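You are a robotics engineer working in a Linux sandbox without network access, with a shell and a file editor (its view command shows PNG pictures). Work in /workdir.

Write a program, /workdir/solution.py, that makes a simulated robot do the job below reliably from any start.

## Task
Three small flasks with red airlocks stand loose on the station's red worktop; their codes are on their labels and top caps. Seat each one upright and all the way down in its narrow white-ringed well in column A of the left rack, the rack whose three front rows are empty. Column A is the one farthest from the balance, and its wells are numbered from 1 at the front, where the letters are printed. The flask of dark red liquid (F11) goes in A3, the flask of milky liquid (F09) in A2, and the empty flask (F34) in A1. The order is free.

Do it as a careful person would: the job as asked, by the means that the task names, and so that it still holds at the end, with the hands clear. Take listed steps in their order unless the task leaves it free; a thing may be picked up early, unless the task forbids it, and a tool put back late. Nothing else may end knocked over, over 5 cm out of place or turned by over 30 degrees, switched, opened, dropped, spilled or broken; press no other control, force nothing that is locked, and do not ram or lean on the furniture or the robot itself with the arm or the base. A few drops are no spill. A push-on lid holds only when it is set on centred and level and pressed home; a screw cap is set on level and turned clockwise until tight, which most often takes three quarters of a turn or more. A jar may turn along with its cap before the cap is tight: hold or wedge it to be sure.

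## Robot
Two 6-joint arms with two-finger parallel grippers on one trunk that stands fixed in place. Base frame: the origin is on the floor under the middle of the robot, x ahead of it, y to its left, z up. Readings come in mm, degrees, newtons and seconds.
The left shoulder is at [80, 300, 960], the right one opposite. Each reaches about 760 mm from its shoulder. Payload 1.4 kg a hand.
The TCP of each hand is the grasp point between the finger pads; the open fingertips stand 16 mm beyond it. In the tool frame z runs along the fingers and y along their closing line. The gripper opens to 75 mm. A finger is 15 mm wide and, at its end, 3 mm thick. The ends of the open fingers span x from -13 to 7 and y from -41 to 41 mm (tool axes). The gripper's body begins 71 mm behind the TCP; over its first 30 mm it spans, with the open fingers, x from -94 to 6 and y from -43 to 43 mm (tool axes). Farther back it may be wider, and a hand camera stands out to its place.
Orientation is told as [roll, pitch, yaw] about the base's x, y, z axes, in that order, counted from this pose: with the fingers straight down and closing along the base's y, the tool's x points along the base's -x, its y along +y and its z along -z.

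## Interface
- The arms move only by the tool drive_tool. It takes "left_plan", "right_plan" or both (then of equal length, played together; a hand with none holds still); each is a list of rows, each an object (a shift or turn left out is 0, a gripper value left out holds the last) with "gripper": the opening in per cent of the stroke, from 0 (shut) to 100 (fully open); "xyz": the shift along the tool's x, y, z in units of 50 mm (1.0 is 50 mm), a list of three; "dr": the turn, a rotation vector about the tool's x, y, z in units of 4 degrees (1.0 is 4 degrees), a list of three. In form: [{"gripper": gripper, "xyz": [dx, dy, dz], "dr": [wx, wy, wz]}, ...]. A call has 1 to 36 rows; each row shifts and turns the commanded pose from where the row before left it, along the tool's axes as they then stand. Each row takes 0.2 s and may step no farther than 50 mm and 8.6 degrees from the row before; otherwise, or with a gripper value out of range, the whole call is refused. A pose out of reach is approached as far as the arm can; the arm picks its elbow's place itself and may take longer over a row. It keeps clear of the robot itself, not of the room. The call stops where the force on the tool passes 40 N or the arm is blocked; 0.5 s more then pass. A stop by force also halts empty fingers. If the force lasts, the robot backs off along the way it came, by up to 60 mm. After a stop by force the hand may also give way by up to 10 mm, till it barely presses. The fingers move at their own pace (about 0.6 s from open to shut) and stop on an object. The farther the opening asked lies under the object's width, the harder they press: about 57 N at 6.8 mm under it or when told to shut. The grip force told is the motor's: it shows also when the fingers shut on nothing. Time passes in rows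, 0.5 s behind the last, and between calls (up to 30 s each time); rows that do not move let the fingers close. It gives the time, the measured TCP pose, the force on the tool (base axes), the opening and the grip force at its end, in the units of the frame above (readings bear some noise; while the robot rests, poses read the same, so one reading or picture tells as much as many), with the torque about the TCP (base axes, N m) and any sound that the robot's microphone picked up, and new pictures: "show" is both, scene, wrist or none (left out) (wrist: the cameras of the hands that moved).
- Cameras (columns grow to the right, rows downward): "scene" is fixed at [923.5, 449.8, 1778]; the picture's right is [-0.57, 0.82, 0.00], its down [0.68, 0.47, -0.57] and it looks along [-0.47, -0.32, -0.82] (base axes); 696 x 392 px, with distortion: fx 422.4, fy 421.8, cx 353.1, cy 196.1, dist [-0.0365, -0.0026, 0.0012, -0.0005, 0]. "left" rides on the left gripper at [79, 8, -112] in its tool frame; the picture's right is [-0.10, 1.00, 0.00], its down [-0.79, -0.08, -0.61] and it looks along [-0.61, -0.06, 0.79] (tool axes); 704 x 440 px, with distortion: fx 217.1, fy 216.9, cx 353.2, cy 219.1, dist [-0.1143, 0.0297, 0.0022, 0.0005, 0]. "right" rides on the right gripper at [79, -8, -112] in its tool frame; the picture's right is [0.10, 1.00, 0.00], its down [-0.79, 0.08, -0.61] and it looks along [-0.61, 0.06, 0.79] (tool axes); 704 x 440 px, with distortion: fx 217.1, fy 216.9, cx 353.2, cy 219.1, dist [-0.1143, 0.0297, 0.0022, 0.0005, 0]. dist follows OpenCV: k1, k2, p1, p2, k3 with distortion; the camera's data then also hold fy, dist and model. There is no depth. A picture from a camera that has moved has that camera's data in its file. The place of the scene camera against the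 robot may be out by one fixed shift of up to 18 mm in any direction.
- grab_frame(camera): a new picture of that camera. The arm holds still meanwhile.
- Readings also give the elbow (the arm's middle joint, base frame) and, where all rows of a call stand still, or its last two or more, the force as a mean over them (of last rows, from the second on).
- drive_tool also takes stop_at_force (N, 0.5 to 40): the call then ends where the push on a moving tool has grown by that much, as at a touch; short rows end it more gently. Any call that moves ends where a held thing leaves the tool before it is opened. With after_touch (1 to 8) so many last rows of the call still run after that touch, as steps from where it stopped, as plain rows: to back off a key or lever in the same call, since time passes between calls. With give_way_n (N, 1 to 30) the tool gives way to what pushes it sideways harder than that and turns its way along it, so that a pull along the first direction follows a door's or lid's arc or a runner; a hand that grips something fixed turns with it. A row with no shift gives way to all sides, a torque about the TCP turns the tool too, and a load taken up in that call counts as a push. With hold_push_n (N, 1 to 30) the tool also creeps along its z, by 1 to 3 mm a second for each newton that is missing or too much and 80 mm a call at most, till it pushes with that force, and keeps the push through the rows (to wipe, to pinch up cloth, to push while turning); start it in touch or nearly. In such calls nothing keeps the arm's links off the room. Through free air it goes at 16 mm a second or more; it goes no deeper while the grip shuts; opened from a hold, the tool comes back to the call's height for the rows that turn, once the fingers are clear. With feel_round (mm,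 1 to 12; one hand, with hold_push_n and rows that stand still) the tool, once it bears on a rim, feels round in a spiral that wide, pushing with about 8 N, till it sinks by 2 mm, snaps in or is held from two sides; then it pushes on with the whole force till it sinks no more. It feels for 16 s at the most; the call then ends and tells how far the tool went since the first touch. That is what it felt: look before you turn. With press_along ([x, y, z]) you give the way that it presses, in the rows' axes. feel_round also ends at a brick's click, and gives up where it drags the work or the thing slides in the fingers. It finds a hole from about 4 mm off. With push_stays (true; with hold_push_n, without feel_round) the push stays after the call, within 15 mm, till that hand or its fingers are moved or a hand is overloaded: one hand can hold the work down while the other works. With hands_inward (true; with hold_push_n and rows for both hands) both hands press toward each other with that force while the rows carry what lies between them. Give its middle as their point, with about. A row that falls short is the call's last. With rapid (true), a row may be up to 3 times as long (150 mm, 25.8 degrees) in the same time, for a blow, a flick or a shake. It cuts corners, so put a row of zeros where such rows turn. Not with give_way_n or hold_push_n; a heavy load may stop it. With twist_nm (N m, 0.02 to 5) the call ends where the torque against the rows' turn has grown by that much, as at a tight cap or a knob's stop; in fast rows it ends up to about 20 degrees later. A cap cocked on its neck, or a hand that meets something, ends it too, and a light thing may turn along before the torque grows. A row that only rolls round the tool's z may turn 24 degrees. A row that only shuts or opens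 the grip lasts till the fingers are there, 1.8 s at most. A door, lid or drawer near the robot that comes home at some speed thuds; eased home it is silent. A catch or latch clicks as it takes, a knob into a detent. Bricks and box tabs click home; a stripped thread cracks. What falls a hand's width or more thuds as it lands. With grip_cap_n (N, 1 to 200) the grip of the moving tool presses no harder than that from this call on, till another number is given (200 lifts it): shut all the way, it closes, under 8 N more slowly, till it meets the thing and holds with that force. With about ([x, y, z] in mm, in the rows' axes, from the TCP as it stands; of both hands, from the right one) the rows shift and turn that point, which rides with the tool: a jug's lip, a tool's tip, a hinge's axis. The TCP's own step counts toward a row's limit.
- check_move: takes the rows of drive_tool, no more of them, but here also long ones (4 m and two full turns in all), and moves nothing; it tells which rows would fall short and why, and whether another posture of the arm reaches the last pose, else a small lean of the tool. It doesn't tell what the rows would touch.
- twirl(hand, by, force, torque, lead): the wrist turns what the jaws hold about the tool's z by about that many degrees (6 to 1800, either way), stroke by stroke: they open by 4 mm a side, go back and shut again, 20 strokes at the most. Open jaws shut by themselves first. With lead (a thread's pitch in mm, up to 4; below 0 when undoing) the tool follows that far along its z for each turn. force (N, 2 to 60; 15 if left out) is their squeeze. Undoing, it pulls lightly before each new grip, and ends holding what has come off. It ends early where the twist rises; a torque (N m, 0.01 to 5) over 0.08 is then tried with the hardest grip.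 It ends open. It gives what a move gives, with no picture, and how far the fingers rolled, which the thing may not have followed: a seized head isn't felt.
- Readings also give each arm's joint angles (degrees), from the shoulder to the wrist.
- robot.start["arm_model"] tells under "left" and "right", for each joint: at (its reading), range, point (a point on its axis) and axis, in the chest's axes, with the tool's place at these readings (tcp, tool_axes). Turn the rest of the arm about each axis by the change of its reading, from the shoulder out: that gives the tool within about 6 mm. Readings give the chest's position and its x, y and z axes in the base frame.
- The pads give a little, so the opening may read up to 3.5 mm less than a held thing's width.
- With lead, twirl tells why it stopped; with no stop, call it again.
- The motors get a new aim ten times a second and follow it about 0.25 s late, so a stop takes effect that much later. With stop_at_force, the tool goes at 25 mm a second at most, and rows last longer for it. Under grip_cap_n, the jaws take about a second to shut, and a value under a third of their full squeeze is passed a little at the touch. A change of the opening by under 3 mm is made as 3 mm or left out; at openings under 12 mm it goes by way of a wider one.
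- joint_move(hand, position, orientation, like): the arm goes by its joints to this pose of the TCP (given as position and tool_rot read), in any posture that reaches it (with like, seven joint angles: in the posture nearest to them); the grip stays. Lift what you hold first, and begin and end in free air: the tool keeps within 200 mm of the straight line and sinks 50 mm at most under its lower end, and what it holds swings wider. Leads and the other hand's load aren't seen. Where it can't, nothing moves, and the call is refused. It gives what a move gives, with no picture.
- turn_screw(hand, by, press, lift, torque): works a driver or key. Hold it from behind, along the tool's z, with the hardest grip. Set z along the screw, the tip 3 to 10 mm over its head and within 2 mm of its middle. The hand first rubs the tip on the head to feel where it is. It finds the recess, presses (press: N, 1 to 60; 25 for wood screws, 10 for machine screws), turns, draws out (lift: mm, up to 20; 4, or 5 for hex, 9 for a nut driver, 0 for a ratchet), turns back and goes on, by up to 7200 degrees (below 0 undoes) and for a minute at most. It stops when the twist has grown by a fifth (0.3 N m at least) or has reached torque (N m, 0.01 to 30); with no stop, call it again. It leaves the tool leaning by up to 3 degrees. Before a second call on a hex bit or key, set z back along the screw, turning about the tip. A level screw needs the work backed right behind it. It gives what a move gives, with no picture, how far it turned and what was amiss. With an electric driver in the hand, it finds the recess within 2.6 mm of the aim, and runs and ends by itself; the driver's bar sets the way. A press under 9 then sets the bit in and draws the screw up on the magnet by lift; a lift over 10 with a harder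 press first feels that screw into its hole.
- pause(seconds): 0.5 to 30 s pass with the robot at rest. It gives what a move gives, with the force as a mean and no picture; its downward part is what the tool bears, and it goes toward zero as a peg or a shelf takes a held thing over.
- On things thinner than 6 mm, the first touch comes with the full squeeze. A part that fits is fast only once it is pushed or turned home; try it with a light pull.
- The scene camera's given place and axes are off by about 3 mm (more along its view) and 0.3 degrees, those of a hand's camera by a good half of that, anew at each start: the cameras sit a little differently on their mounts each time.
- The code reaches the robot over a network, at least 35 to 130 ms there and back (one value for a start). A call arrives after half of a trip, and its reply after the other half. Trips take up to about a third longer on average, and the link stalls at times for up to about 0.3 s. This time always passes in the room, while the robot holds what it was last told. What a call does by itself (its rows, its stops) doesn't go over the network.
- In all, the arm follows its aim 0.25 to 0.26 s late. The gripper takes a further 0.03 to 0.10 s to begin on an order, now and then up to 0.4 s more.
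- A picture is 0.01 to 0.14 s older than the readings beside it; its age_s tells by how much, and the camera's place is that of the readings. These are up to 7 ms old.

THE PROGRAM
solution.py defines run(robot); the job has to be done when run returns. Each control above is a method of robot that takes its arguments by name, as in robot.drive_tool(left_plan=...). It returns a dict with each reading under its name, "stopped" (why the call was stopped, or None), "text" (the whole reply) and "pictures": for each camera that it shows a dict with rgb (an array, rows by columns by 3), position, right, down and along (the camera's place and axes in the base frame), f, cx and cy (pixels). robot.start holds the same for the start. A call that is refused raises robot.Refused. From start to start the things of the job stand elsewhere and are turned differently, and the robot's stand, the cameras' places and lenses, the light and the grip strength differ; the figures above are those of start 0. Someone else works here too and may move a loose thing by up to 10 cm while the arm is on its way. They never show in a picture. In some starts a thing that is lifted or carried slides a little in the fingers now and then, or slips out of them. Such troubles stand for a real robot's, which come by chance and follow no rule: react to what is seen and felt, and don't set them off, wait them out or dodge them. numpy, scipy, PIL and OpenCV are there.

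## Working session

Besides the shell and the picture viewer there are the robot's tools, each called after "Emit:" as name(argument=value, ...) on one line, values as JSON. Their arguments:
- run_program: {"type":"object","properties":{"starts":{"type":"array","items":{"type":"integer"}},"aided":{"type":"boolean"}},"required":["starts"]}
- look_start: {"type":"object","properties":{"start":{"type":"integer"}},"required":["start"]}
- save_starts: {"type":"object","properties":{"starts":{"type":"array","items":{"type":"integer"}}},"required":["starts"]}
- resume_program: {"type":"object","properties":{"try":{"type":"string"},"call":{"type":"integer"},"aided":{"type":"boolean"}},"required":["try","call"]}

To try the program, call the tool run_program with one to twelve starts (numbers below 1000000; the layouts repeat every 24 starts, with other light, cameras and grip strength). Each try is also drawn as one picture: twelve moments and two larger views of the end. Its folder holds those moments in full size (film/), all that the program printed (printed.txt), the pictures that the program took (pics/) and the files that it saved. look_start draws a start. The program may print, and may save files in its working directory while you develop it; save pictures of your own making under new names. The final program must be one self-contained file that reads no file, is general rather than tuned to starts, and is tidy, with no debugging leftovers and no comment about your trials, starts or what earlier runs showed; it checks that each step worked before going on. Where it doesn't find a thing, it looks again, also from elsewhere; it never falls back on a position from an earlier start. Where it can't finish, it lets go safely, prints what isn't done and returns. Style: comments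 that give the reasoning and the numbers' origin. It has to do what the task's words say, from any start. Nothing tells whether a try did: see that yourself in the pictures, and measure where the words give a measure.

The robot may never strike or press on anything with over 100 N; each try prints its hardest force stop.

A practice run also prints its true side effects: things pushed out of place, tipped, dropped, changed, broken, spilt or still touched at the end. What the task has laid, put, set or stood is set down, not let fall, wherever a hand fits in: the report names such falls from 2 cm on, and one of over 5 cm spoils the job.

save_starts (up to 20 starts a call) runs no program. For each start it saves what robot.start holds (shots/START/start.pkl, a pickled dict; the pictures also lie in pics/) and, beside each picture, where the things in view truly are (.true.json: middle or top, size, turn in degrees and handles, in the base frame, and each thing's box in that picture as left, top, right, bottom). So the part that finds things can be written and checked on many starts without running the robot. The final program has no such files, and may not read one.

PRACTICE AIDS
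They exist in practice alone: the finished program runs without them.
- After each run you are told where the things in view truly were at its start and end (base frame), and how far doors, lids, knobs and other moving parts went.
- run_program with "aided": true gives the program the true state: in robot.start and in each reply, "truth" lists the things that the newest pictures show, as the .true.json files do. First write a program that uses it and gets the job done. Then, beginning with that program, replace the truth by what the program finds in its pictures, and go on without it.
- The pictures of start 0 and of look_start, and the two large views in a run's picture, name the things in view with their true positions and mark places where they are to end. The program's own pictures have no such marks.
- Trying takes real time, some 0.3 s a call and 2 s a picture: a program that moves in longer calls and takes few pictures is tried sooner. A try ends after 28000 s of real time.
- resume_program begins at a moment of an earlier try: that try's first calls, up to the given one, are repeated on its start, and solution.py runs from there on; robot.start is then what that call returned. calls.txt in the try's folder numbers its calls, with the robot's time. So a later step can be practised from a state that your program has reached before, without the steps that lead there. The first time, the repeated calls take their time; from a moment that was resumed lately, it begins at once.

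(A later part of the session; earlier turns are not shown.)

```bash
cd /workdir; ls; ls dev dev/parts; wc -l dev/parts/*; cat dev/parts/1_head.py
```

```text
dev
pics
runs
shots
solution.py
start0
dev:
S.pkl
a.png
b.png
ba.py
ba2.pkl
ba2.py
d.sh
draw.py
e1.py
e2.py
e3.py
errs.py
errs2.pkl
errs2.py
errs3.py
fits0.pkl
g.pkl
hook.py
jq.py
jq2.py
kin.py
lay.py
m0.png
m1.png
mk.py
mont.py
p1.py
parts
parts_v1
rack0.py
showlog.py
sol.py
t1.py
t10.py
t11.py
t12.py
t13.py
t14.py
t15.py
t16.py
t17.py
t2.py
t3.py
t4.py
t5.py
t6.py
t7.py
t8.py
t9.py
vis0.py
x1.py
x2.py
x3.py
x4.py
xbase.py

dev/parts:
1_head.py
2_vision.py
3_flasks.py
4_plan.py
5_arm.py
6_job.py
  217 dev/parts/1_head.py
  191 dev/parts/2_vision.py
  101 dev/parts/3_flasks.py
  192 dev/parts/4_plan.py
  153 dev/parts/5_arm.py
  289 dev/parts/6_job.py
 1143 total
"""Seat three loose flasks in column A of the left rack.

The arms' readings are off by degrees, and a well leaves only 3 mm around a flask.  So everything
is measured against the rack: the rings of its wells tell where a hand camera truly is, and these
sightings calibrate the arm.  A flask is gripped from the side by the red collar of its airlock,
carried upright, and lowered into its well by feel.

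Lengths are in mm and angles in degrees.  Places are given in the rack's frame: the origin is on
the floor under well A1, x runs along column A toward the back, y to the left, z up.  A pose is a
4 x 4 matrix.  A stance is an unrolled hand pose: (x, y, z, heading, pitch below the horizontal).
"""
import itertools
from collections import namedtuple

import cv2
import numpy as np
from scipy.optimize import least_squares
from scipy.spatial.transform import Rotation

# The job: the row of column A, counted from 0, that each flask belongs in.
ROWS = {"F11": 2, "F09": 1, "F34": 0}

# The station, as measured in pictures and by touch.
TABLE_Z = 860.0
WELL_FLOOR_Z = 893.0
PLATE_Z = 949.5                 # the rack's top; a foot that misses its well comes to rest here
ROW_PITCH, COLUMN_PITCH = 89.0, 89.35
WORKTOP = np.array([[-400.0, -520.0], [-85.0, 200.0]])      # where loose flasks are looked for

# A flask's parts as (radius, bottom, top), with heights over its foot.  The vent caps of the
# three flasks sit up to 6 mm apart in height; CAP is their mean.
BODY = (29.0, 0.0, 118.0)
PORT = (52.0, 75.0, 105.0)      # a side port sticks out this far, in any direction
COLLAR = (22.2, 140.4, 164.4)
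CAP = (16.1, 208.0, 229.5)
GRIP_HEIGHT = 152.5             # the middle of the collar

X, Y, Z = np.eye(3)
RANDOM = np.random.default_rng(0)


class Trouble(Exception):
    """A step did not work out."""


# ---------------------------------------------------------------------------------------- poses

def rigid(place=(0, 0, 0), axes=np.eye(3)):
    """Pose from a place and a rotation matrix.  Like all pose helpers, it takes arrays of them."""
    place = np.asarray(place, float)
    pose = np.zeros(np.broadcast_shapes(place.shape[:-1], axes.shape[:-2]) + (4, 4))
    pose[..., :3, :3], pose[..., :3, 3], pose[..., 3, 3] = axes, place, 1
    return pose


def twist(change):
    """Pose from six numbers: a shift and a rotation vector."""
    change = np.asarray(change, float)
    axes = Rotation.from_rotvec(change.reshape(-1, 6)[:, 3:], degrees=True).as_matrix()
    return rigid(change[..., :3], axes.reshape(change.shape[:-1] + (3, 3)))


def between(first, second):
    """The six numbers that lead from the first pose to the second, in the first one's axes."""
    step = np.linalg.inv(first) @ second
    turn = Rotation.from_matrix(step[..., :3, :3].reshape(-1, 3, 3)).as_rotvec(degrees=True)
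    return np.concatenate([step[..., :3, 3], turn.reshape(step.shape[:-2] + (3,))], -1)


def spin(axis, angle):
    turn = np.multiply.outer(angle, axis)
    return twist(np.concatenate([0 * turn, turn], -1))


def carry(pose, points):
    """Points (n, 3) given in a pose's frame, in the frame around it."""
    return points @ np.swapaxes(pose[..., :3, :3], -1, -2) + pose[..., None, :3, 3]


def hand_pose(stance):
    stance = np.asarray(stance, float)
    return rigid(stance[..., :3]) @ spin(Z, stance[..., 3]) @ spin(Y, 90 + stance[..., 4])


def stance_of(pose):
    heading = np.degrees(np.arctan2(-pose[..., 0, 1], pose[..., 1, 1]))
    pitch = np.degrees(np.arctan2(-pose[..., 2, 2], (pose[..., :3, 2] * level(heading)).sum(-1)))
    return np.concatenate([pose[..., :3, 3], heading[..., None], pitch[..., None]], -1)


def unit(vectors):
    return vectors / (np.linalg.norm(vectors, axis=-1, keepdims=True) + 1e-9)


def level(angle):
    """Horizontal unit vectors with these headings."""
    angle = np.radians(angle)
    return np.stack([np.cos(angle), np.sin(angle), 0 * angle], -1)


def well(row, column=0):
    return np.array([row * ROW_PITCH, -column * COLUMN_PITCH, 0.0])


# ----------------------------------------------------------------------------------- kinematics

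# Link lengths from robot.start["arm_model"].  The arm's own frame lies on its first axis at the
# shoulder's height.  The joints: swing, shoulder, elbow, wrist pitch, wrist yaw, roll.
ARM_ORIGIN = {"left": (60, 300, 960), "right": (60, -300, 960)}
SHOULDER, UPPER_ARM, FOREARM, WRIST = 20.0, 264.0, (-60.0, 0.0, 245.0), 74.0
TOOL = np.array([44.0, 0.0, 166.4])
JOINT_OFFSETS = np.array([0 * Z, SHOULDER * X, UPPER_ARM * Z, FOREARM, WRIST * Z, 0 * Z])
JOINT_AXES = np.array([Z, Y, Y, Y, X, Z])
ELBOW_KINK = np.degrees(np.arctan2(-FOREARM[0], FOREARM[2]))
# The joints' ranges, and the part of them that plans keep to: the drive follows poorly when the
# elbow is within 20 degrees of straight.
JOINT_RANGE = np.array([[-140, -86, ELBOW_KINK + 4, -86, -86, -116], [140, 116, 173, 86, 86, 116]])
JOINT_LOW = np.array([-100, -62, ELBOW_KINK + 20, -80, -70, -100])
JOINT_HIGH = np.array([100, 105, 160, 82, 70, 100])


def links(joints):
    """The frame behind each joint, in the arm's frame."""
    frames = [np.eye(4)]
    for offset, axis, angle in zip(JOINT_OFFSETS, JOINT_AXES, np.moveaxis(joints, -1, 0)):
        frames.append(frames[-1] @ rigid(offset) @ spin(axis, angle))
    return np.stack(frames[1:], -3)


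def forward(joints):
    return links(joints)[..., -1, :, :] @ rigid(TOOL)


def levers(joints):
    """Each joint's lever arm, in metres, for a weight at the TCP that turns it forward."""
    frames = links(joints)
    axes = (frames[..., :3, :3] @ JOINT_AXES[..., None])[..., 0]
    to_tool = (frames[..., -1:, :, :] @ rigid(TOOL) - frames)[..., :3, 3]
    return -np.cross(axes, to_tool)[..., 2] / 1000


def inverse(pose):
    """The elbow-up joint angles for a pose; out of reach, the elbow comes out straight."""
    centre = pose[..., :3, 3] - pose[..., :3, :3] @ TOOL
    swing = np.arctan2(centre[..., 1], centre[..., 0])
    axes = (spin(Z, -np.degrees(swing)) @ pose)[..., :3, :3]
    slope = np.arctan2(axes[..., 0, 2], axes[..., 2, 2]) % (2 * np.pi)
    out = np.hypot(centre[..., 0], centre[..., 1]) - SHOULDER - WRIST * np.sin(slope)
    up = centre[..., 2] - WRIST * np.cos(slope)
    fore = np.linalg.norm(FOREARM)
    bend = np.arccos(np.clip((out ** 2 + up ** 2 - UPPER_ARM ** 2 - fore ** 2)
                             / (2 * UPPER_ARM * fore), -1, 1))
    shoulder = np.arctan2(out, up) - np.arctan2(fore * np.sin(bend), UPPER_ARM + fore * np.cos(bend))
    elbow = bend + np.radians(ELBOW_KINK)
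    return np.degrees(np.stack([swing, shoulder, elbow, slope - shoulder - elbow,
                                -np.arcsin(axes[..., 1, 2]),
                                np.arctan2(axes[..., 1, 0], axes[..., 1, 1])], -1))


class Calibration:
    """Where an arm truly is, given its readings, learned from sightings of the rack.

    The unknowns, six of each: the pose of the arm's frame, offsets of the joints, an offset of
    the tool, the joints' flex under the arm's own weight (per metre of lever) and their flex
    under a load (per newton metre).  SPREAD is the size expected of each.  This model explains
    the sightings to about SCATTER.
    """
    SPREAD = np.array([[30, 30, 10, 0.5, 0.5, 4], [2] * 6, [5, 5, 5, 2, 2, 2], [3] * 6,
                       [0.5] * 6]).ravel()
    SCATTER = np.array([1.0, 1.0, 1.0, 0.15, 0.15, 0.15])

    def __init__(self, origin):
        self.origin = origin
        self.values = np.zeros(len(self.SPREAD))
        self.covariance = np.diag(self.SPREAD ** 2)
        self.sightings = []

    @property
    def frame(self):
        return self.origin @ twist(self.values[:6])

    def pose(self, joints, load=0.0, values=None):
        values = self.values if values is None else values
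        frame, offset, tool, flex, give = np.split(values, 5, axis=-1)
        bent = joints + offset + levers(joints) * (flex + np.asarray(load)[..., None] * give)
        return self.origin @ twist(frame) @ forward(bent) @ twist(tool)

    def joints(self, pose, load=0.0):
        """The readings at which the tool truly has this pose."""
        _, offset, tool, flex, give = np.split(self.values, 5)
        joints = inverse(np.linalg.inv(self.frame) @ pose @ np.linalg.inv(twist(tool)))
        return joints - offset - levers(joints - offset) * (flex + load * give)

    def slopes(self, joints, load):
        """How the tool's pose (six numbers in its own axes) changes with each unknown."""
        nudged = self.values + 0.01 * np.eye(len(self.values))
        return between(self.pose(joints, load), self.pose(joints, load, nudged)).T / 0.01

    def doubt(self, joints, load):
        slopes = self.slopes(joints, load)
        return slopes @ self.covariance @ slopes.T + np.diag(self.SCATTER ** 2)

    def learn(self, joints, load, pose, covariance):
        """Add a sighting and fit the unknowns anew; one that fits badly counts for less."""
        self.sightings.append((joints, load, pose,
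                               np.linalg.inv(covariance + np.diag(self.SCATTER ** 2))))
        for turn in range(3):
            normal, pull = np.diag(self.SPREAD ** -2.0), -self.values / self.SPREAD ** 2
            for joints, load, pose, weight in self.sightings:
                miss, slopes = between(self.pose(joints, load), pose), self.slopes(joints, load)
                if turn:
                    weight = weight / (1 + miss @ weight @ miss / 25)
                normal += slopes.T @ weight @ slopes
                pull += slopes.T @ weight @ miss
            self.covariance = np.linalg.inv(normal)
            self.values = self.values + self.covariance @ pull
```

```bash
cd /workdir; cat dev/parts/2_vision.py dev/parts/3_flasks.py
```

```text
# --------------------------------------------------------------------------------------- vision

class View:
    """A hand camera's picture.  `tool` is the best estimate of the hand's pose at that moment."""

    def __init__(self, picture, read_pose):
        axes = np.array([picture["right"], picture["down"], picture["along"]]).T
        camera = rigid(picture["position"], Rotation.from_matrix(axes).as_matrix())
        self.mount = np.linalg.inv(read_pose) @ camera
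        self.tool = read_pose
        self.focal = np.array([picture["f"], picture["fy"]])
        self.centre = np.array([picture["cx"], picture["cy"]])
        self.lens = np.array(picture["dist"])
        self.rgb = cv2.GaussianBlur(np.asarray(picture["rgb"], np.float32), (0, 0), 0.6)
        self.red, self.green, blue = cv2.split(self.rgb)
        # About 0.55 on caps and collars, 0.3 on the orange-red worktop and 0 on anything grey,
        # whether the light is warm or cold.
        self.crimson = (self.red - 2 * self.green + blue) / (self.rgb.sum(2) + 8)

    @property
    def eye(self):
        return (self.tool @ self.mount)[:3, 3]

    def project(self, points, tool=None):
        """Pixels of these points, and which of them lie in the picture."""
        camera = (self.tool if tool is None else tool) @ self.mount
        local = carry(np.linalg.inv(camera), points)
        depth = np.maximum(local[..., 2], 1.0)
        x, y = local[..., 0] / depth, local[..., 1] / depth
        square = np.minimum(x * x + y * y, 20)
        k1, k2, p1, p2, k3 = self.lens
        gain = 1 + square * (k1 + square * (k2 + square * k3))
        pixels = np.stack([x * gain + 2 * p1 * x * y + p2 * (square + 2 * x * x),
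                           y * gain + 2 * p2 * x * y + p1 * (square + 2 * y * y)], -1)
        pixels = pixels * self.focal + self.centre
        inside = ((pixels > 2) & (pixels < np.array(self.red.shape[::-1]) - 3)).all(-1)
        return pixels, inside & (depth > 1)

    def rays(self, pixels):
        """Lines of sight through these pixels, in the camera's axes."""
        ideal = cv2.undistortPointsIter(((pixels - self.centre) / self.focal)[:, None], np.eye(3),
                                        self.lens, None, None, (cv2.TERM_CRITERIA_COUNT, 30, 0))
        return np.c_[ideal[:, 0], np.ones(len(pixels))]

    def snap(self, image, points, along, darker, reach):
        """Look for model edges in the picture, up to `reach` pixels from where they are expected.

        Each edge point has a direction `along` the edge and one toward its `darker` side.  Gives
        the pixels found, the edges' normals, which were found and which lie in the picture.
        """
        pixels, inside = self.project(points)
        tangent = unit(self.project(points + along)[0] - pixels)
        normal = tangent[:, ::-1] * [-1, 1]
        normal *= np.sign(((self.project(points + darker)[0] - pixels) * normal).sum(1))[:, None]
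        steps = np.arange(-reach - 1, reach + 1.1, 0.5)
        line = pixels[:, None] + steps[:, None] * normal[:, None]
        profile = sum(sample(image, line + side * tangent[:, None]) for side in (-1, 0, 1)) / 3
        drop, steps = profile[:, :-4] - profile[:, 4:], steps[2:-2]
        best = np.argmax((drop * np.exp(-0.8 * (steps / reach) ** 2))[:, 1:-1], 1) + 1
        before, peak, after = (drop[np.arange(len(best)), best + k] for k in (-1, 0, 1))
        offset = steps[best] + 0.25 * (before - after) / np.minimum(before - 2 * peak + after, -1e-6)
        offset -= 0.3                               # the bright side bleeds over an edge by this much
        found = inside & (peak >= before) & (peak >= after) & (peak > 5)    # 5: over the grain
        return pixels + offset[:, None] * normal, normal, found, inside


def sample(image, pixels):
    """The image's values at these pixels, interpolated."""
    flat = pixels.reshape(-1, 2).astype(np.float32)
    grid = np.resize(flat, (len(flat) // 1024 + 1, 1024, 2))    # remap wants a picture's shape
    values = cv2.remap(image, grid, None, cv2.INTER_LINEAR, borderMode=cv2.BORDER_REPLICATE)
    return values.reshape((-1,) + image.shape[2:])[:len(flat)].reshape(pixels.shape[:-1] + image.shape[2:])


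def fit_edges(misses, start, spread, reach):
    """Robust least squares on edge distances in pixels, with a prior of this spread around 0."""
    return least_squares(lambda x: np.r_[misses(x), x / spread], start, loss="cauchy",
                         f_scale=max(0.4, reach / 5), x_scale=spread, max_nfev=12)


# The rack's empty front rows.  Each ring shows four edges, given as (radius, height): its outer
# edge on the far and on the near side, its inner edge on the near side, and the lower end of its
# sleeve on the far side.
FRONT_WELLS = [(row, column) for row in range(3) for column in range(5)]
WHITE_RING = np.array([[43.6, 948.8], [43.7, 948.3], [32.9, 949.2], [31.9, 942.4]])
BEIGE_RING = np.array([[43.5, 949.2], [43.2, 947.1], [41.6, 949.8], [40.5, 930.4]])


def ring_edges(eye):
    """The ring edges that can be seen from here: points, tangents and ways to the darker side."""
    outward = level(np.arange(0, 360, 9.0))
    centres = np.array([well(*place) for place in FRONT_WELLS])
    edges = []
    for centre, (_, column) in zip(centres, FRONT_WELLS):
        ring = BEIGE_RING if column else WHITE_RING
        for kind, (radius, height) in enumerate(ring):
            points = centre + radius * outward + height * Z
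            sight = points - eye
            shown = ((sight * outward).sum(1) > 0) == (kind in (0, 3))
            if kind < 2:        # where two rings nearly touch, no red shows between them
                gaps = np.linalg.norm((points[:, None] - centres)[..., :2], axis=2)
                shown &= (gaps < 50).sum(1) == 1
            else:               # the line of sight has to pass both ends of the sleeve
                other_radius, other_height = ring[5 - kind]
                passes = points + sight * ((other_height - height) * 1.2 / sight[:, 2:])
                shown &= np.linalg.norm((passes - centre)[:, :2], axis=1) < other_radius
            edges.append(np.stack([points, np.cross(Z, outward),
                                   outward if kind < 2 else -outward])[:, shown])
    return np.concatenate(edges, 1)


def rack_match(view, tools):
    """For each of these hand poses, how well the picture shows bright rings around dark holes."""
    outward = level(np.arange(0, 360, 60.0) + 15)
    rings = [well(*place) + (42 if place[1] else 38) * outward + (PLATE_Z - 2) * Z for place in FRONT_WELLS]
    holes = [well(*place) + 12 * outward[::2] + (PLATE_Z - 12) * Z for place in FRONT_WELLS]
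    ring_pixels, inside = view.project(np.concatenate(rings), tools)
    bright = sample(np.sqrt(cv2.GaussianBlur(view.green, (0, 0), 1.2)), ring_pixels)
    dark = sample(np.sqrt(view.red), view.project(np.concatenate(holes), tools)[0])
    shape = (len(tools), len(FRONT_WELLS), -1)
    contrast = bright.reshape(shape).mean(2) - dark.reshape(shape).mean(2)
    # The white rings count double: they tell column A from the others.
    weights = np.array([1 if column else 2 for _, column in FRONT_WELLS])
    return (np.maximum(contrast, 0) * inside.reshape(shape).all(2)) @ weights


def sight_rack(view, doubt):
    """Measure the hand's pose from the rings, starting at view.tool with this covariance.

    Gives the pose, its covariance and the number of edge points that fit, or None.
    """
    expected = view.tool
    centre, spread = np.zeros(6), doubt
    for count in (1500, 400, 400):                  # random search that narrows on its best
        tries = RANDOM.multivariate_normal(centre, spread, count)
        tries[0] = centre
        best = tries[np.argsort(-rack_match(view, expected @ twist(tries)))[:12]]
        centre, spread = best[0], np.cov(best.T) * 0.7 + spread * 0.03
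    change, result = centre, None
    for reach in (4, 3, 2, 2, 2):
        view.tool = expected @ twist(change)
        points, along, darker = ring_edges(view.eye)
        pixels, normals, found, inside = view.snap(view.green, points, along, darker, reach)
        if found.sum() < 80:
            break

        def misses(x):
            return ((view.project(points, expected @ twist(x))[0] - pixels) * normals).sum(1)[found]

        fit = fit_edges(misses, change, np.array([30, 30, 30, 8, 8, 8]), reach)
        change, fitting = fit.x, (np.abs(fit.fun[:-6]) < 0.7).sum()
        # Neighbouring edge points err alike, so each is trusted to a pixel only.
        result = expected @ twist(change), np.linalg.inv(fit.jac.T @ fit.jac), fitting
        if fitting < max(70, 0.3 * inside.sum()):  # a wrong pose fits a quarter by chance
            result = None
    view.tool = expected
    return result


def find_rack(view):
    """Measure the hand's pose with no idea of where the rack stands; gives what sight_rack gives.

    Dark spots with bright surroundings are tried in pairs as wells of column A, under all tilts
    by which the hand may be misread.
    """
    around = cv2.morphologyEx(view.red, cv2.MORPH_CLOSE, np.ones((31, 31)))
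    count, labels, stats, spots = cv2.connectedComponentsWithStats(np.uint8(view.red < 0.4 * around))
    rim = cv2.dilate(view.green, np.ones((11, 11)))
    whiteness = [np.median(rim[labels == k]) * (k > 0 and 25 < stats[k, 4] < 5000) for k in range(count)]
    rays = view.rays(spots[np.argsort(whiteness)[::-1][:14]])
    read_pose, tools = view.tool, []
    for tilt in itertools.product(np.arange(-8.0, 8.5), repeat=2):
        tool = rigid(read_pose[:3, 3]) @ twist([0, 0, 0, *tilt, 0]) @ rigid(axes=read_pose[:3, :3])
        camera = tool @ view.mount
        ways = rays @ camera[:3, :3].T
        ways = ways[ways[:, 2] < -0.1]
        holes = camera[:3, 3] + ways * (PLATE_Z - 7 - camera[2, 3]) / ways[:, 2:]
        for near, far in itertools.permutations(holes, 2):
            heading = np.degrees(np.arctan2(far[1] - near[1], far[0] - near[0]))
            for first, last in itertools.combinations(range(3), 2):
                if abs(np.linalg.norm(far - near) / (last - first) - ROW_PITCH) < 6 and abs(heading) < 100:
                    tools.append(rigid(well(first)) @ spin(Z, -heading) @ rigid(-near * [1, 1, 0]) @ tool)
    results = []
    if tools:
        for index in np.argsort(-rack_match(view, np.array(tools)))[:4]:
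            view.tool = tools[index]
            results.append(sight_rack(view, np.diag([5, 5, 5, 1, 1, 1.0]) ** 2))
    view.tool = read_pose
    return max(filter(None, results), key=lambda result: result[2], default=None)


def facing(view, feet, spots):
    """Pixels of spots (toward the camera, to the side, up) on flasks with their feet here."""
    toward = unit((view.eye - feet) * [1, 1, 0])[:, None]
    spots = np.asarray(spots, float)
    return view.project(feet[:, None] + spots[:, :1] * toward + spots[:, 1:2] * np.cross(Z, toward)
                        + spots[:, 2:] * Z)


def flask_match(view, feet, crimson):
    """From 0 to about 0.5: a crimson cap and collar with grey glass between, and less red beside."""
    def mean(*spots):
        pixels, inside = facing(view, feet, spots)
        return np.where(inside.all(1), sample(crimson, pixels).mean(1), np.nan)

    cap = mean((13, -8, 221), (16, 0, 217), (16, 0, 225), (13, 8, 221))
    collar = mean((17, -14, 153), (22, 0, 145), (22, 0, 161), (17, 14, 153))
    glass = mean((13, -5, 190), (14, 0, 180), (14, 0, 198), (13, 5, 190))
    beside = mean((0, -24, 221), (0, 24, 221), (-16, 0, 244), (0, -30, 153), (0, 30, 153))
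    return np.nan_to_num(np.maximum(np.minimum(cap, collar) - 0.7 * np.maximum(glass, 0) - 0.7 * beside, 0))


def spot_flasks(views, feet, count):
    """The best `count` of these possible places of a flask, as (foot, match in each view).

    A flask that is found uses up its pixels, so that lines of sight which cross elsewhere find
    nothing more.
    """
    maps = [view.crimson.copy() for view in views]
    found = []
    for _ in range(count):
        matches = np.array([flask_match(view, feet, image) for view, image in zip(views, maps)])
        best = np.argmax((matches ** 2).sum(0))
        found.append((feet[best], matches[:, best]))
        for view, image in zip(views, maps):
            for radius, *heights in (CAP, COLLAR):
                rim = feet[best] + (radius + 1) * level(np.arange(0, 360, 30.0))
                pixels, inside = view.project(np.concatenate([rim + h * Z for h in heights]))
                if inside.any():
                    cv2.fillConvexPoly(image, cv2.convexHull(np.int32(pixels.round())), 0.2)
        feet = feet[np.linalg.norm(feet - feet[best], axis=1) > 2 * BODY[0]]
    return found


def grid(low, high, step, height):
    xs, ys = (np.arange(a, b + 0.1, step) for a, b in zip(low, high))
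    return np.array([(x, y, height) for x in xs for y in ys])


def drum_outline(eye, radius, bottom, top):
    """Outline of an upright drum on the z axis, seen from `eye`: points, and the way inward."""
    bearing = np.degrees(np.arctan2(eye[1], eye[0]))
    graze = np.degrees(np.arccos(radius / np.hypot(*eye[:2])))
    edges = [[radius * side + height * Z, -side]
             for side in level(bearing + np.array([-graze, graze]))
             for height in np.linspace(bottom + 3, top - 3, 10)]
    # A top that is seen from above is crimson up to its far rim; an underside looks grey.
    for height, inward, rim in ((bottom, Z, 0), (top, -Z, 180 if eye[2] > top else 0)):
        edges += [[radius * side + height * Z, inward] for side in level(bearing + rim + np.linspace(-60, 60, 12))]
    return np.swapaxes(edges, 0, 1)


def measure_flask(view, pose, reach, parts):
    """Fit the outline of these crimson parts of a flask that is expected at this pose.

    It is looked for within `reach` along the pose's three axes.  Gives the pose found and how
    much more crimson the outline's inside is than its outside: about 0.4 for a true fit.
    """
    eye = carry(np.linalg.inv(pose), view.eye[None])[0]
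    points, inward = np.concatenate([drum_outline(eye, *part) for part in parts], 1)
    pixel = np.linalg.norm(points - eye, axis=1, keepdims=True) / view.focal[0]
    # The hue tells the right edges from others, but it fades before the glossy sides end.  The
    # step in colour places them; it lies a little inside, as the bright side bleeds over it.
    best, reach = np.zeros(3), np.asarray(reach, float)
    for span, step in ((reach, 1.0), (np.minimum(reach, 0.9), 0.3)):
        shifts = best + np.array(list(itertools.product(*(np.arange(-half, half + 0.01, step) for half in span))))

        def inside(image, depth):
            return sample(image, view.project(carry(pose, points + depth * pixel * inward + shifts[:, None]))[0])

        hue = (np.minimum(inside(view.crimson, 4), 0.5) - np.maximum(inside(view.crimson, -2), 0)).mean(1)
        edge = np.sqrt(np.linalg.norm(inside(view.rgb, 1.1) - inside(view.rgb, -0.5), axis=2)).mean(1)
        index = np.argmax(edge + (8 if step == 1 else 2) * hue - 0.3 * ((shifts / (reach + 0.1)) ** 2).sum(1))
        best = shifts[index]
    return pose @ rigid(best), hue[index]


def body_colour(views, foot, others):
    """A flask's lower body as (its red against its collar's, green against red), or None if hidden."""
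    spots = [(27, side, up) for side in (-12, -6, 0, 6, 12) for up in (16, 26, 36, 46)]
    colours = []
    for view in views:
        sight = view.eye - (foot + 30 * Z)
        line = foot + 30 * Z + np.outer(np.linspace(0.05, 1, 40), sight)
        pixels, inside = facing(view, foot[None], spots)
        collar, collar_inside = facing(view, foot[None], [(20, side, GRIP_HEIGHT) for side in (-8, 0, 8)])
        if inside.all() and collar_inside.all() and distances(line, others).min() > 0:
            red, green, _ = np.median(sample(view.rgb, pixels[0]), 0)
            colours.append([np.log((red + 1) / np.median(sample(view.red, collar))), green / (red + 1)])
    return np.median(colours, 0) if colours else None
```

```bash
cd /workdir; cat dev/parts/4_plan.py dev/parts/5_arm.py
```

```text
# ------------------------------------------------------------------------------------- planning

CARRY_GAP = 25.0                # a foot's height over the plate before it goes down into a well
LIFT = 40.0                     # a flask goes straight up this far before it is carried off
HOVER = np.array([-45.0, 0, 105.0])     # from a grasp to where the fingers are over any cap
RETREATS = np.array([[-45.0, 0, 100.0], [-10.0, 0, 100.0]])     # ways out from a seated flask
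OPEN, AJAR, SHUT = 75.0, 58.0, 43.0     # between the fingers: wide, letting go, on a collar
SAFE_GAP = 8.0                  # twice what a settled, calibrated hand may be off
IMPOSSIBLE = 1000.0

Move = namedtuple("Move", "cost arm grasp goal heading retreat")

# Fixed things as boxes that reach down to the floor: middle (x, y), half sizes (x, y), top.
FURNITURE = np.array([
    [0, -200, 2000, 2000, TABLE_Z],
    [225, -155, 298, 325, PLATE_Z],     # the rack, with the valve and cable at its left
    [420, -150, 178, 260, 1130],        # the flasks in its back rows
    [150, -700, 260, 220, 1030],        # the balance
    [0, 1030, 2000, 500, 3000]])        # the wall to the left, which a folded arm's elbow can reach


def chain(first, last, count):
    return np.linspace(first, last, count, dtype=float)


# The elbow and the forearm as balls (x, y, z, radius) in the elbow's frame.
FOREARM_BALLS = np.r_[[(0, 0, 0, 38)], chain((-60, 0, 20, 30), (-60, 0, 245, 36), 6)]


def hand_balls(opening):
    """The hand as balls in the tool's frame, with the fingers this far apart."""
    half = opening / 2
    fingers = [chain((-3, side * (half - 3), 8, 8), (x, side * (half + 9), -58, 13), 5)
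               for side in (-1, 1) for x in (-12, -62)]
    rail = [chain((x, -22, -84, 22), (x, 22, -84, 22), 3) for x in (-16, -72)]
    motor = chain((-44, 0, -110, 34), (-44, 0, -240, 42), 5)
    camera = [chain((-5, 0, -125, 9), (60, 0, -122, 9), 5), [(84, 0, -120, 24)]]
    return np.concatenate([*fingers, *rail, motor, *camera])


def flask_balls(in_hand):
    """The body of a held flask as balls in the tool's frame; small ones make up its flat foot."""
    balls = np.r_[chain((0, 0, 29, 29), (0, 0, 95, 29), 3),
                  [(*(23 * way + 6 * Z), 6) for way in level(np.arange(0, 360, 45.0))]]
    return np.c_[carry(in_hand, balls[:, :3]), balls[:, 3]]


def distances(points, feet, widen=0.0):
    """How far each point is from the furniture, and from flasks with their feet here."""
    def beyond(aside, above):
        return (np.hypot(np.maximum(aside, 0), np.maximum(above, 0))
                + np.minimum(np.maximum(aside, above), 0))

    to_furniture, to_flasks = np.inf, np.full(points.shape[:-1], np.inf)
    for box in FURNITURE:
        aside = beyond(*np.moveaxis(np.abs(points[..., :2] - box[:2]) - box[2:4], -1, 0))
        to_furniture = np.minimum(to_furniture, beyond(aside, points[..., 2] - box[4]))
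    for foot in feet:
        aside = np.linalg.norm(points[..., :2] - foot[:2], axis=-1) - widen
        for radius, _, top in (PORT, BODY, COLLAR, CAP):
            to_flasks = np.minimum(to_flasks, beyond(aside - radius, points[..., 2] - foot[2] - top - 3))
    return np.minimum(to_furniture, to_flasks)


def clearance(poses, balls, feet, widen=0.0):
    return (distances(carry(poses, balls[:, :3]), feet, widen) - balls[:, 3]).min(-1)


def leeway(arm, stances, balls, feet):
    """In these stances: the least gap around the hand and the arm, and the degrees left to the
    nearest joint limit, which are below 0 out of reach."""
    poses = hand_pose(stances)
    joints = arm.calibration.joints(poses)
    elbows = arm.calibration.frame @ links(joints)[..., 2, :, :]
    return (np.minimum(clearance(poses, balls, feet), clearance(elbows, FOREARM_BALLS, feet)),
            np.minimum(joints - JOINT_LOW, JOINT_HIGH - joints).min(-1))


def shifted(stance, offset):
    """A stance moved by (ahead, 0, up) as the hand faces."""
    stance = np.array(stance, float)
    stance[..., :3] += offset[0] * level(stance[..., 3]) + offset[2] * Z
    return stance


def stance_cost(arm, stances, opening, feet):
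    """The cost of passing through all of these stances (first axis): tight spots, strained joints."""
    gap, margin = np.min(leeway(arm, stances, hand_balls(opening), feet), 1)
    cost = (np.maximum(30 - gap, 0) / 10) ** 2 + (np.maximum(12 - margin, 0) / 8) ** 2
    return cost + IMPOSSIBLE * ((gap < SAFE_GAP) | (margin < 0))


def plan_move(arm, foot, goal, others):
    """The best way to take the flask at `foot` and stand it at `goal`, past the other flasks.

    The flask stays upright, so the hand keeps one pitch throughout; its heading is free at either
    end.  Steep pitches show more of the rack to the camera but reach less far.  Gives the cost,
    the stance of the grasp, the heading at the goal and the way out from there.
    """
    pitches, turns = np.meshgrid(np.arange(10, 41, 5.0), np.arange(-50, 51, 5.0), indexing="ij")

    def options(place):
        outward = place - arm.calibration.origin[:3, 3]
        headings = np.degrees(np.arctan2(outward[1], outward[0])) + turns
        return np.dstack([place + GRIP_HEIGHT * Z + 0 * turns[..., None], headings, pitches])

    grasps, ends = options(foot), options(goal)
    path = [shifted(grasps, offset) for offset in (*chain(0 * HOVER, HOVER, 4), LIFT * Z)]
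    take = stance_cost(arm, path, OPEN, others) + (turns / 30) ** 2
    rise = PLATE_Z + CARRY_GAP - goal[2] if goal[2] > TABLE_Z else LIFT
    lower = stance_cost(arm, [shifted(ends, up * Z) for up in chain(0, rise, 4)], SHUT, others)
    leave = [stance_cost(arm, [shifted(ends, offset) for offset in chain(0 * way, way, 5)], AJAR, others)
             for way in RETREATS]
    put = np.maximum(lower, np.min(leave, 0)) + (turns / 30) ** 2
    costs = take.min(1) + put.min(1) + ((40 - pitches[:, 0]) / 15) ** 2
    best = np.argmin(costs)
    end = best, np.argmin(put[best])
    return Move(costs[best], arm, grasps[best, np.argmin(take[best])], goal, ends[end][3],
                RETREATS[np.argmin([cost[end] for cost in leave])])


def plan_route(arm, goal, balls, feet, keep_pitch):
    """Stances that lead to the goal, by a random search over two stances on the way."""
    start = arm.stance
    loose = [foot for foot in feet if foot[2] < TABLE_Z + 10]
    # The ends are given; the way between may be as tight as they are.
    end_gap, end_margin = np.min(leeway(arm, np.array([start, goal]), balls, feet), 1)
    least_gap, least_margin = min(SAFE_GAP + 4, end_gap - 2), min(0, end_margin - 1)

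    def judge(vias):
        corners = np.concatenate([np.broadcast_to(start, (len(vias), 1, 5)), vias,
                                  np.broadcast_to(goal, (len(vias), 1, 5))], 1)
        stances = np.linspace(corners[:, :-1], corners[:, 1:], 16, axis=2)
        lengths = np.linalg.norm(np.diff(corners, axis=1) * [1, 1, 1, 3, 3], axis=2)
        gaps, margins = leeway(arm, stances, balls, feet)
        # A loose flask may be shifted meanwhile, so it is better to pass over than beside it.
        wary = clearance(hand_pose(stances), balls, loose, widen=80)
        strain = (1 + (np.maximum(45 - gaps, 0) / 8) ** 2 + np.clip(15 - wary, 0, 40) / 20
                  + (np.maximum(8 - margins, 0) / 4) ** 2)
        faults = (np.maximum(least_gap - gaps, 0) + np.maximum(least_margin - margins, 0)).sum((1, 2))
        return (strain.mean(2) * lengths).sum(1) + 1000 * faults, faults

    spread = np.array([90, 90, 70, 20, 0 if keep_pitch else 10])
    for attempt in range(5):
        best = chain(start, goal, 4)[1:3]
        for scale in (1 + attempt / 2, 1, 0.5, 0.5, 0.25):
            vias = best + RANDOM.normal(size=(80, 2, 5)) * spread * scale * RANDOM.uniform(size=(80, 1, 1))
            vias[:4] = best, *(np.array([start, goal]) + [0, 0, up, 0, 0] for up in (40, 90, 140))
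            vias[..., 2] = np.maximum(vias[..., 2], min(start[2], goal[2]))
            costs, faults = judge(vias)
            best = vias[np.argmin(costs)]
        if faults[np.argmin(costs)] == 0:
            return [*best, goal]
    raise Trouble("no free way for the hand")


def shows(tools, mount, feet, heights, others):
    """For each hand pose and foot: how well the camera would show a flask there between these
    heights (0 to 1), and from which bearing."""
    eyes = (tools @ mount)[:, None, :3, 3]
    sights = [feet + height * Z - eyes for height in heights]
    quality = np.clip(2 - np.linalg.norm(sights[0], axis=2) / 350, 0, 1)    # too small beyond 0.7 m
    for sight in sights:
        # Slopes against the tool's z: the fingertips are at -0.56, the picture ends at 0.17.
        down, aside, ahead = np.moveaxis(sight @ tools[:, :3, :3], -1, 0)
        quality *= (down > -0.52 * ahead) & (down < 0.1 * ahead) & (np.abs(aside) < 0.7 * ahead)
    if others:
        line = eyes + np.multiply.outer(np.linspace(0, 0.9, 14), 0.8 * sights[0] + 0.2 * sights[1])
        quality *= distances(line, others).min(0) > 4
    return quality, np.degrees(np.arctan2(sights[0][..., 1], sights[0][..., 0]))


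def plan_look(arm, wishes, views, feet):
    """A stance over the flasks' tops from which to see what is wished for and not yet seen.

    Each wish is (weight, feet, heights, the feet of flasks that may be in the way).
    """
    stances = arm.post(*RANDOM.uniform((130, -65, 1135, 22, -75), (520, 25, 1230, 58, 65), (3000, 5)).T)
    balls = hand_balls(OPEN)
    gaps, margins = leeway(arm, stances, balls, feet)
    lowest = (carry(hand_pose(stances), balls[:, :3])[..., 2] - balls[:, 3]).min(1)
    stances = stances[(gaps > 25) & (margins > 1) & (lowest > TABLE_Z + CAP[2] + 25)]
    tools = np.array([*(view.tool for view in views), *hand_pose(stances)])
    gains = -np.linalg.norm((stances - arm.stance) * [1, 1, 1, 3, 3], axis=1) / 3000
    for weight, *wish in wishes:
        quality, bearing = shows(tools, arm.mount, *wish)
        alike = np.exp(-((bearing[len(views):] - bearing[:len(views), None]) / 30) ** 2)
        news = np.prod(1 - (0.7 + 0.25 * alike) * (quality[:len(views), None] > 0), 0)
        gain = (quality[len(views):] * news).sum(1)
        gains += weight * gain / (gain.max() + 1e-9)
    return stances[np.argmax(gains)]

# -------------------------------------------------------------------------------------- driving

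STILL = {"xyz": [0, 0, 0]}


class Arm:
    """Drives one arm to true poses.

    Each joint acts like a spring with friction: it gives way under a load and comes to rest short
    of its command.  Both are allowed for in the command, and a running trim takes up the rest.
    A joint at rest sticks and then jumps, so tiny corrections only add noise: the arm is placed
    by moves of some centimetres, which end within about 2 mm.
    """
    COMPLIANCE = np.array([0.65, 0.65, 1.0, 6.0, 6.0, 6.0])     # degrees per N m, from the sag
    SLACK = np.array([0.15, 0.55, 0.5, 0.5, 0.27, 0.25])        # the lag of a sliding joint
    JUMP = np.array([0.15, 0.3, 0.35, 0.35, 0.25, 0.25])        # half of a stuck joint's least step

    def __init__(self, robot, side):
        self.robot, self.side, self.reply = robot, side, robot.start
        self.calibration = Calibration(rigid(ARM_ORIGIN[side]))
        self.aim = self.joints
        self.command = forward(self.aim)
        self.trim = np.zeros(6)
        self.mount = View(self.reply["pictures"][side], self.read_pose).mount
        self.load = 0.0         # the weight that the hand bears, in newtons

    @property
    def read_pose(self):
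        turn = Rotation.from_euler("xyz", self.reply[self.side + "_tool_rot"], degrees=True)
        return rigid(self.reply[self.side + "_position"], turn.as_matrix()) @ spin(Y, 180.0)

    @property
    def joints(self):
        """Worked out from the pose, which places the tool more finely than the joints' readings."""
        return inverse(np.linalg.inv(rigid(ARM_ORIGIN[self.side])) @ self.read_pose)

    @property
    def pose(self):
        return self.calibration.pose(self.joints, self.load)

    @property
    def stance(self):
        """Where the hand is meant to be."""
        return stance_of(self.calibration.pose(self.aim, self.load))

    @property
    def width(self):
        return self.reply[self.side + "_width"]

    def post(self, reach, swing, height, pitch, turn=0):
        """A stance given in readings from the arm's first axis, the hand turned from straight out."""
        stance = np.stack(np.broadcast_arrays(reach, 0, height - ARM_ORIGIN[self.side][2], turn, pitch), -1)
        return stance_of(self.calibration.pose(inverse(spin(Z, swing) @ hand_pose(stance))))

    def needed(self, slack=0.0):
        """The command that brings the joints to their aims."""
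        sag = self.load * self.COMPLIANCE * levers(self.aim)
        return forward(np.clip(self.aim + self.trim + slack - sag, *JOINT_RANGE))

    def rows_to(self, command):
        step, rows = between(self.command, command), []
        pieces = int(max(np.linalg.norm(step[:3]) / 48, np.linalg.norm(step[3:]) / 8)) + 1
        for piece in range(pieces):     # a row may go 50 mm and turn 8.6 degrees
            row = between(self.command, command) / (pieces - piece)
            rows.append({"xyz": (row[:3] / 50).tolist(), "dr": (row[3:] / 4).tolist()})
            self.command = self.command @ twist(row)
        return rows

    def send(self, rows, show="none"):
        for first in range(0, len(rows), 36):
            self.reply = self.robot.drive_tool(**{self.side + "_plan": rows[first:first + 36]}, show=show)
            reason = self.reply["stopped"] or "out of reach" in self.reply["text"] and "out of reach"
            if reason:
                self.anchor()
                raise Trouble(f"the {self.side} arm stopped: {reason}")

    def anchor(self):
        """After a stop the command is unknown; a move by the joints to where the hand is sets it."""
        self.aim = self.joints
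        self.command = self.needed()
        pose = rigid(ARM_ORIGIN[self.side]) @ self.command @ spin(Y, 180.0)
        turn = Rotation.from_matrix(pose[:3, :3]).as_euler("xyz", degrees=True)
        try:
            self.reply = self.robot.joint_move(hand=self.side, position=pose[:3, 3].tolist(),
                                               orientation=turn.tolist(),
                                               like=list(self.reply[self.side + "_joint angles"]))
        except self.robot.Refused:
            self.command = forward(self.joints)     # a stop leaves the command about here

    def move(self, *stances, step=28.0, load=None):
        """Go through these stances in straight lines, about `step` mm a row, easing in and out.

        A new load is taken up over the first four rows.
        """
        corners = np.array([self.stance, *stances])
        lengths = np.linalg.norm(np.diff(corners, axis=0) * [1, 1, 1, 5, 5], axis=1) + 1e-6
        marks = np.r_[0, np.cumsum(lengths)] / lengths.sum()
        times = np.linspace(0, 1, max(int(lengths.sum() / step) + 3, 5))[1:]
        times -= 0.6 * np.sin(2 * np.pi * times) / (2 * np.pi)
        path = np.stack([np.interp(times, marks, column) for column in corners.T], 1)
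        loads = np.interp(np.arange(len(path)), [-1, 3], [self.load, self.load if load is None else load])
        rows, way, last = [], np.zeros(6), self.joints
        for self.aim, self.load in zip(self.calibration.joints(hand_pose(path), loads[:, None]), loads):
            sliding = np.abs(self.aim - last) > self.JUMP
            way, last = np.where(sliding, np.sign(self.aim - last), way), np.where(sliding, self.aim, last)
            rows += self.rows_to(self.needed(way * self.SLACK))
        self.send(rows)

    def rest(self):
        """Come to rest in free air, and learn from how far the joints then are from their aims.

        The slack is taken off the command: the robot takes a loaded hand that rests 60 mm under
        its command for blocked.
        """
        for _ in range(8):              # near full stretch the elbow creeps on for seconds
            before = self.joints
            self.send(self.rows_to(self.needed()))
            if np.abs(self.joints - before).max() < 0.3:
                break
        self.trim = np.clip(self.trim + 0.4 * (self.aim - self.joints), -2, 2)

    def grip(self, opening):
        self.send([{"gripper": 100 * opening / OPEN}, STILL])

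    def picture(self):
        self.send([STILL], show="wrist")
        return View(self.reply["pictures"][self.side], self.read_pose)

    def look(self):
        """A picture with its true pose; where it shows the rack, it adds to the calibration."""
        view = self.picture()
        view.tool = self.pose
        sighting = sight_rack(view, self.calibration.doubt(self.joints, self.load))
        if sighting:
            self.calibration.learn(self.joints, self.load, *sighting[:2])
        view.tool = self.pose
        return view

    def calibrate(self, posts):
        """Find the rack from one of these posts and take up its frame."""
        for post in posts:
            self.move(self.post(*post))
            self.rest()
            sighting = find_rack(self.picture())
            if sighting:
                true, read = sighting[0], self.read_pose
                turn = spin(Z, stance_of(true)[3] - stance_of(read)[3])
                shift = rigid((true - turn @ read)[:3, 3] * [1, 1, 0])
                self.calibration = Calibration(shift @ turn @ rigid(ARM_ORIGIN[self.side]))
                self.calibration.learn(self.joints, 0.0, *sighting[:2])
                return
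        raise Trouble(f"the {self.side} hand does not find the rack")
```

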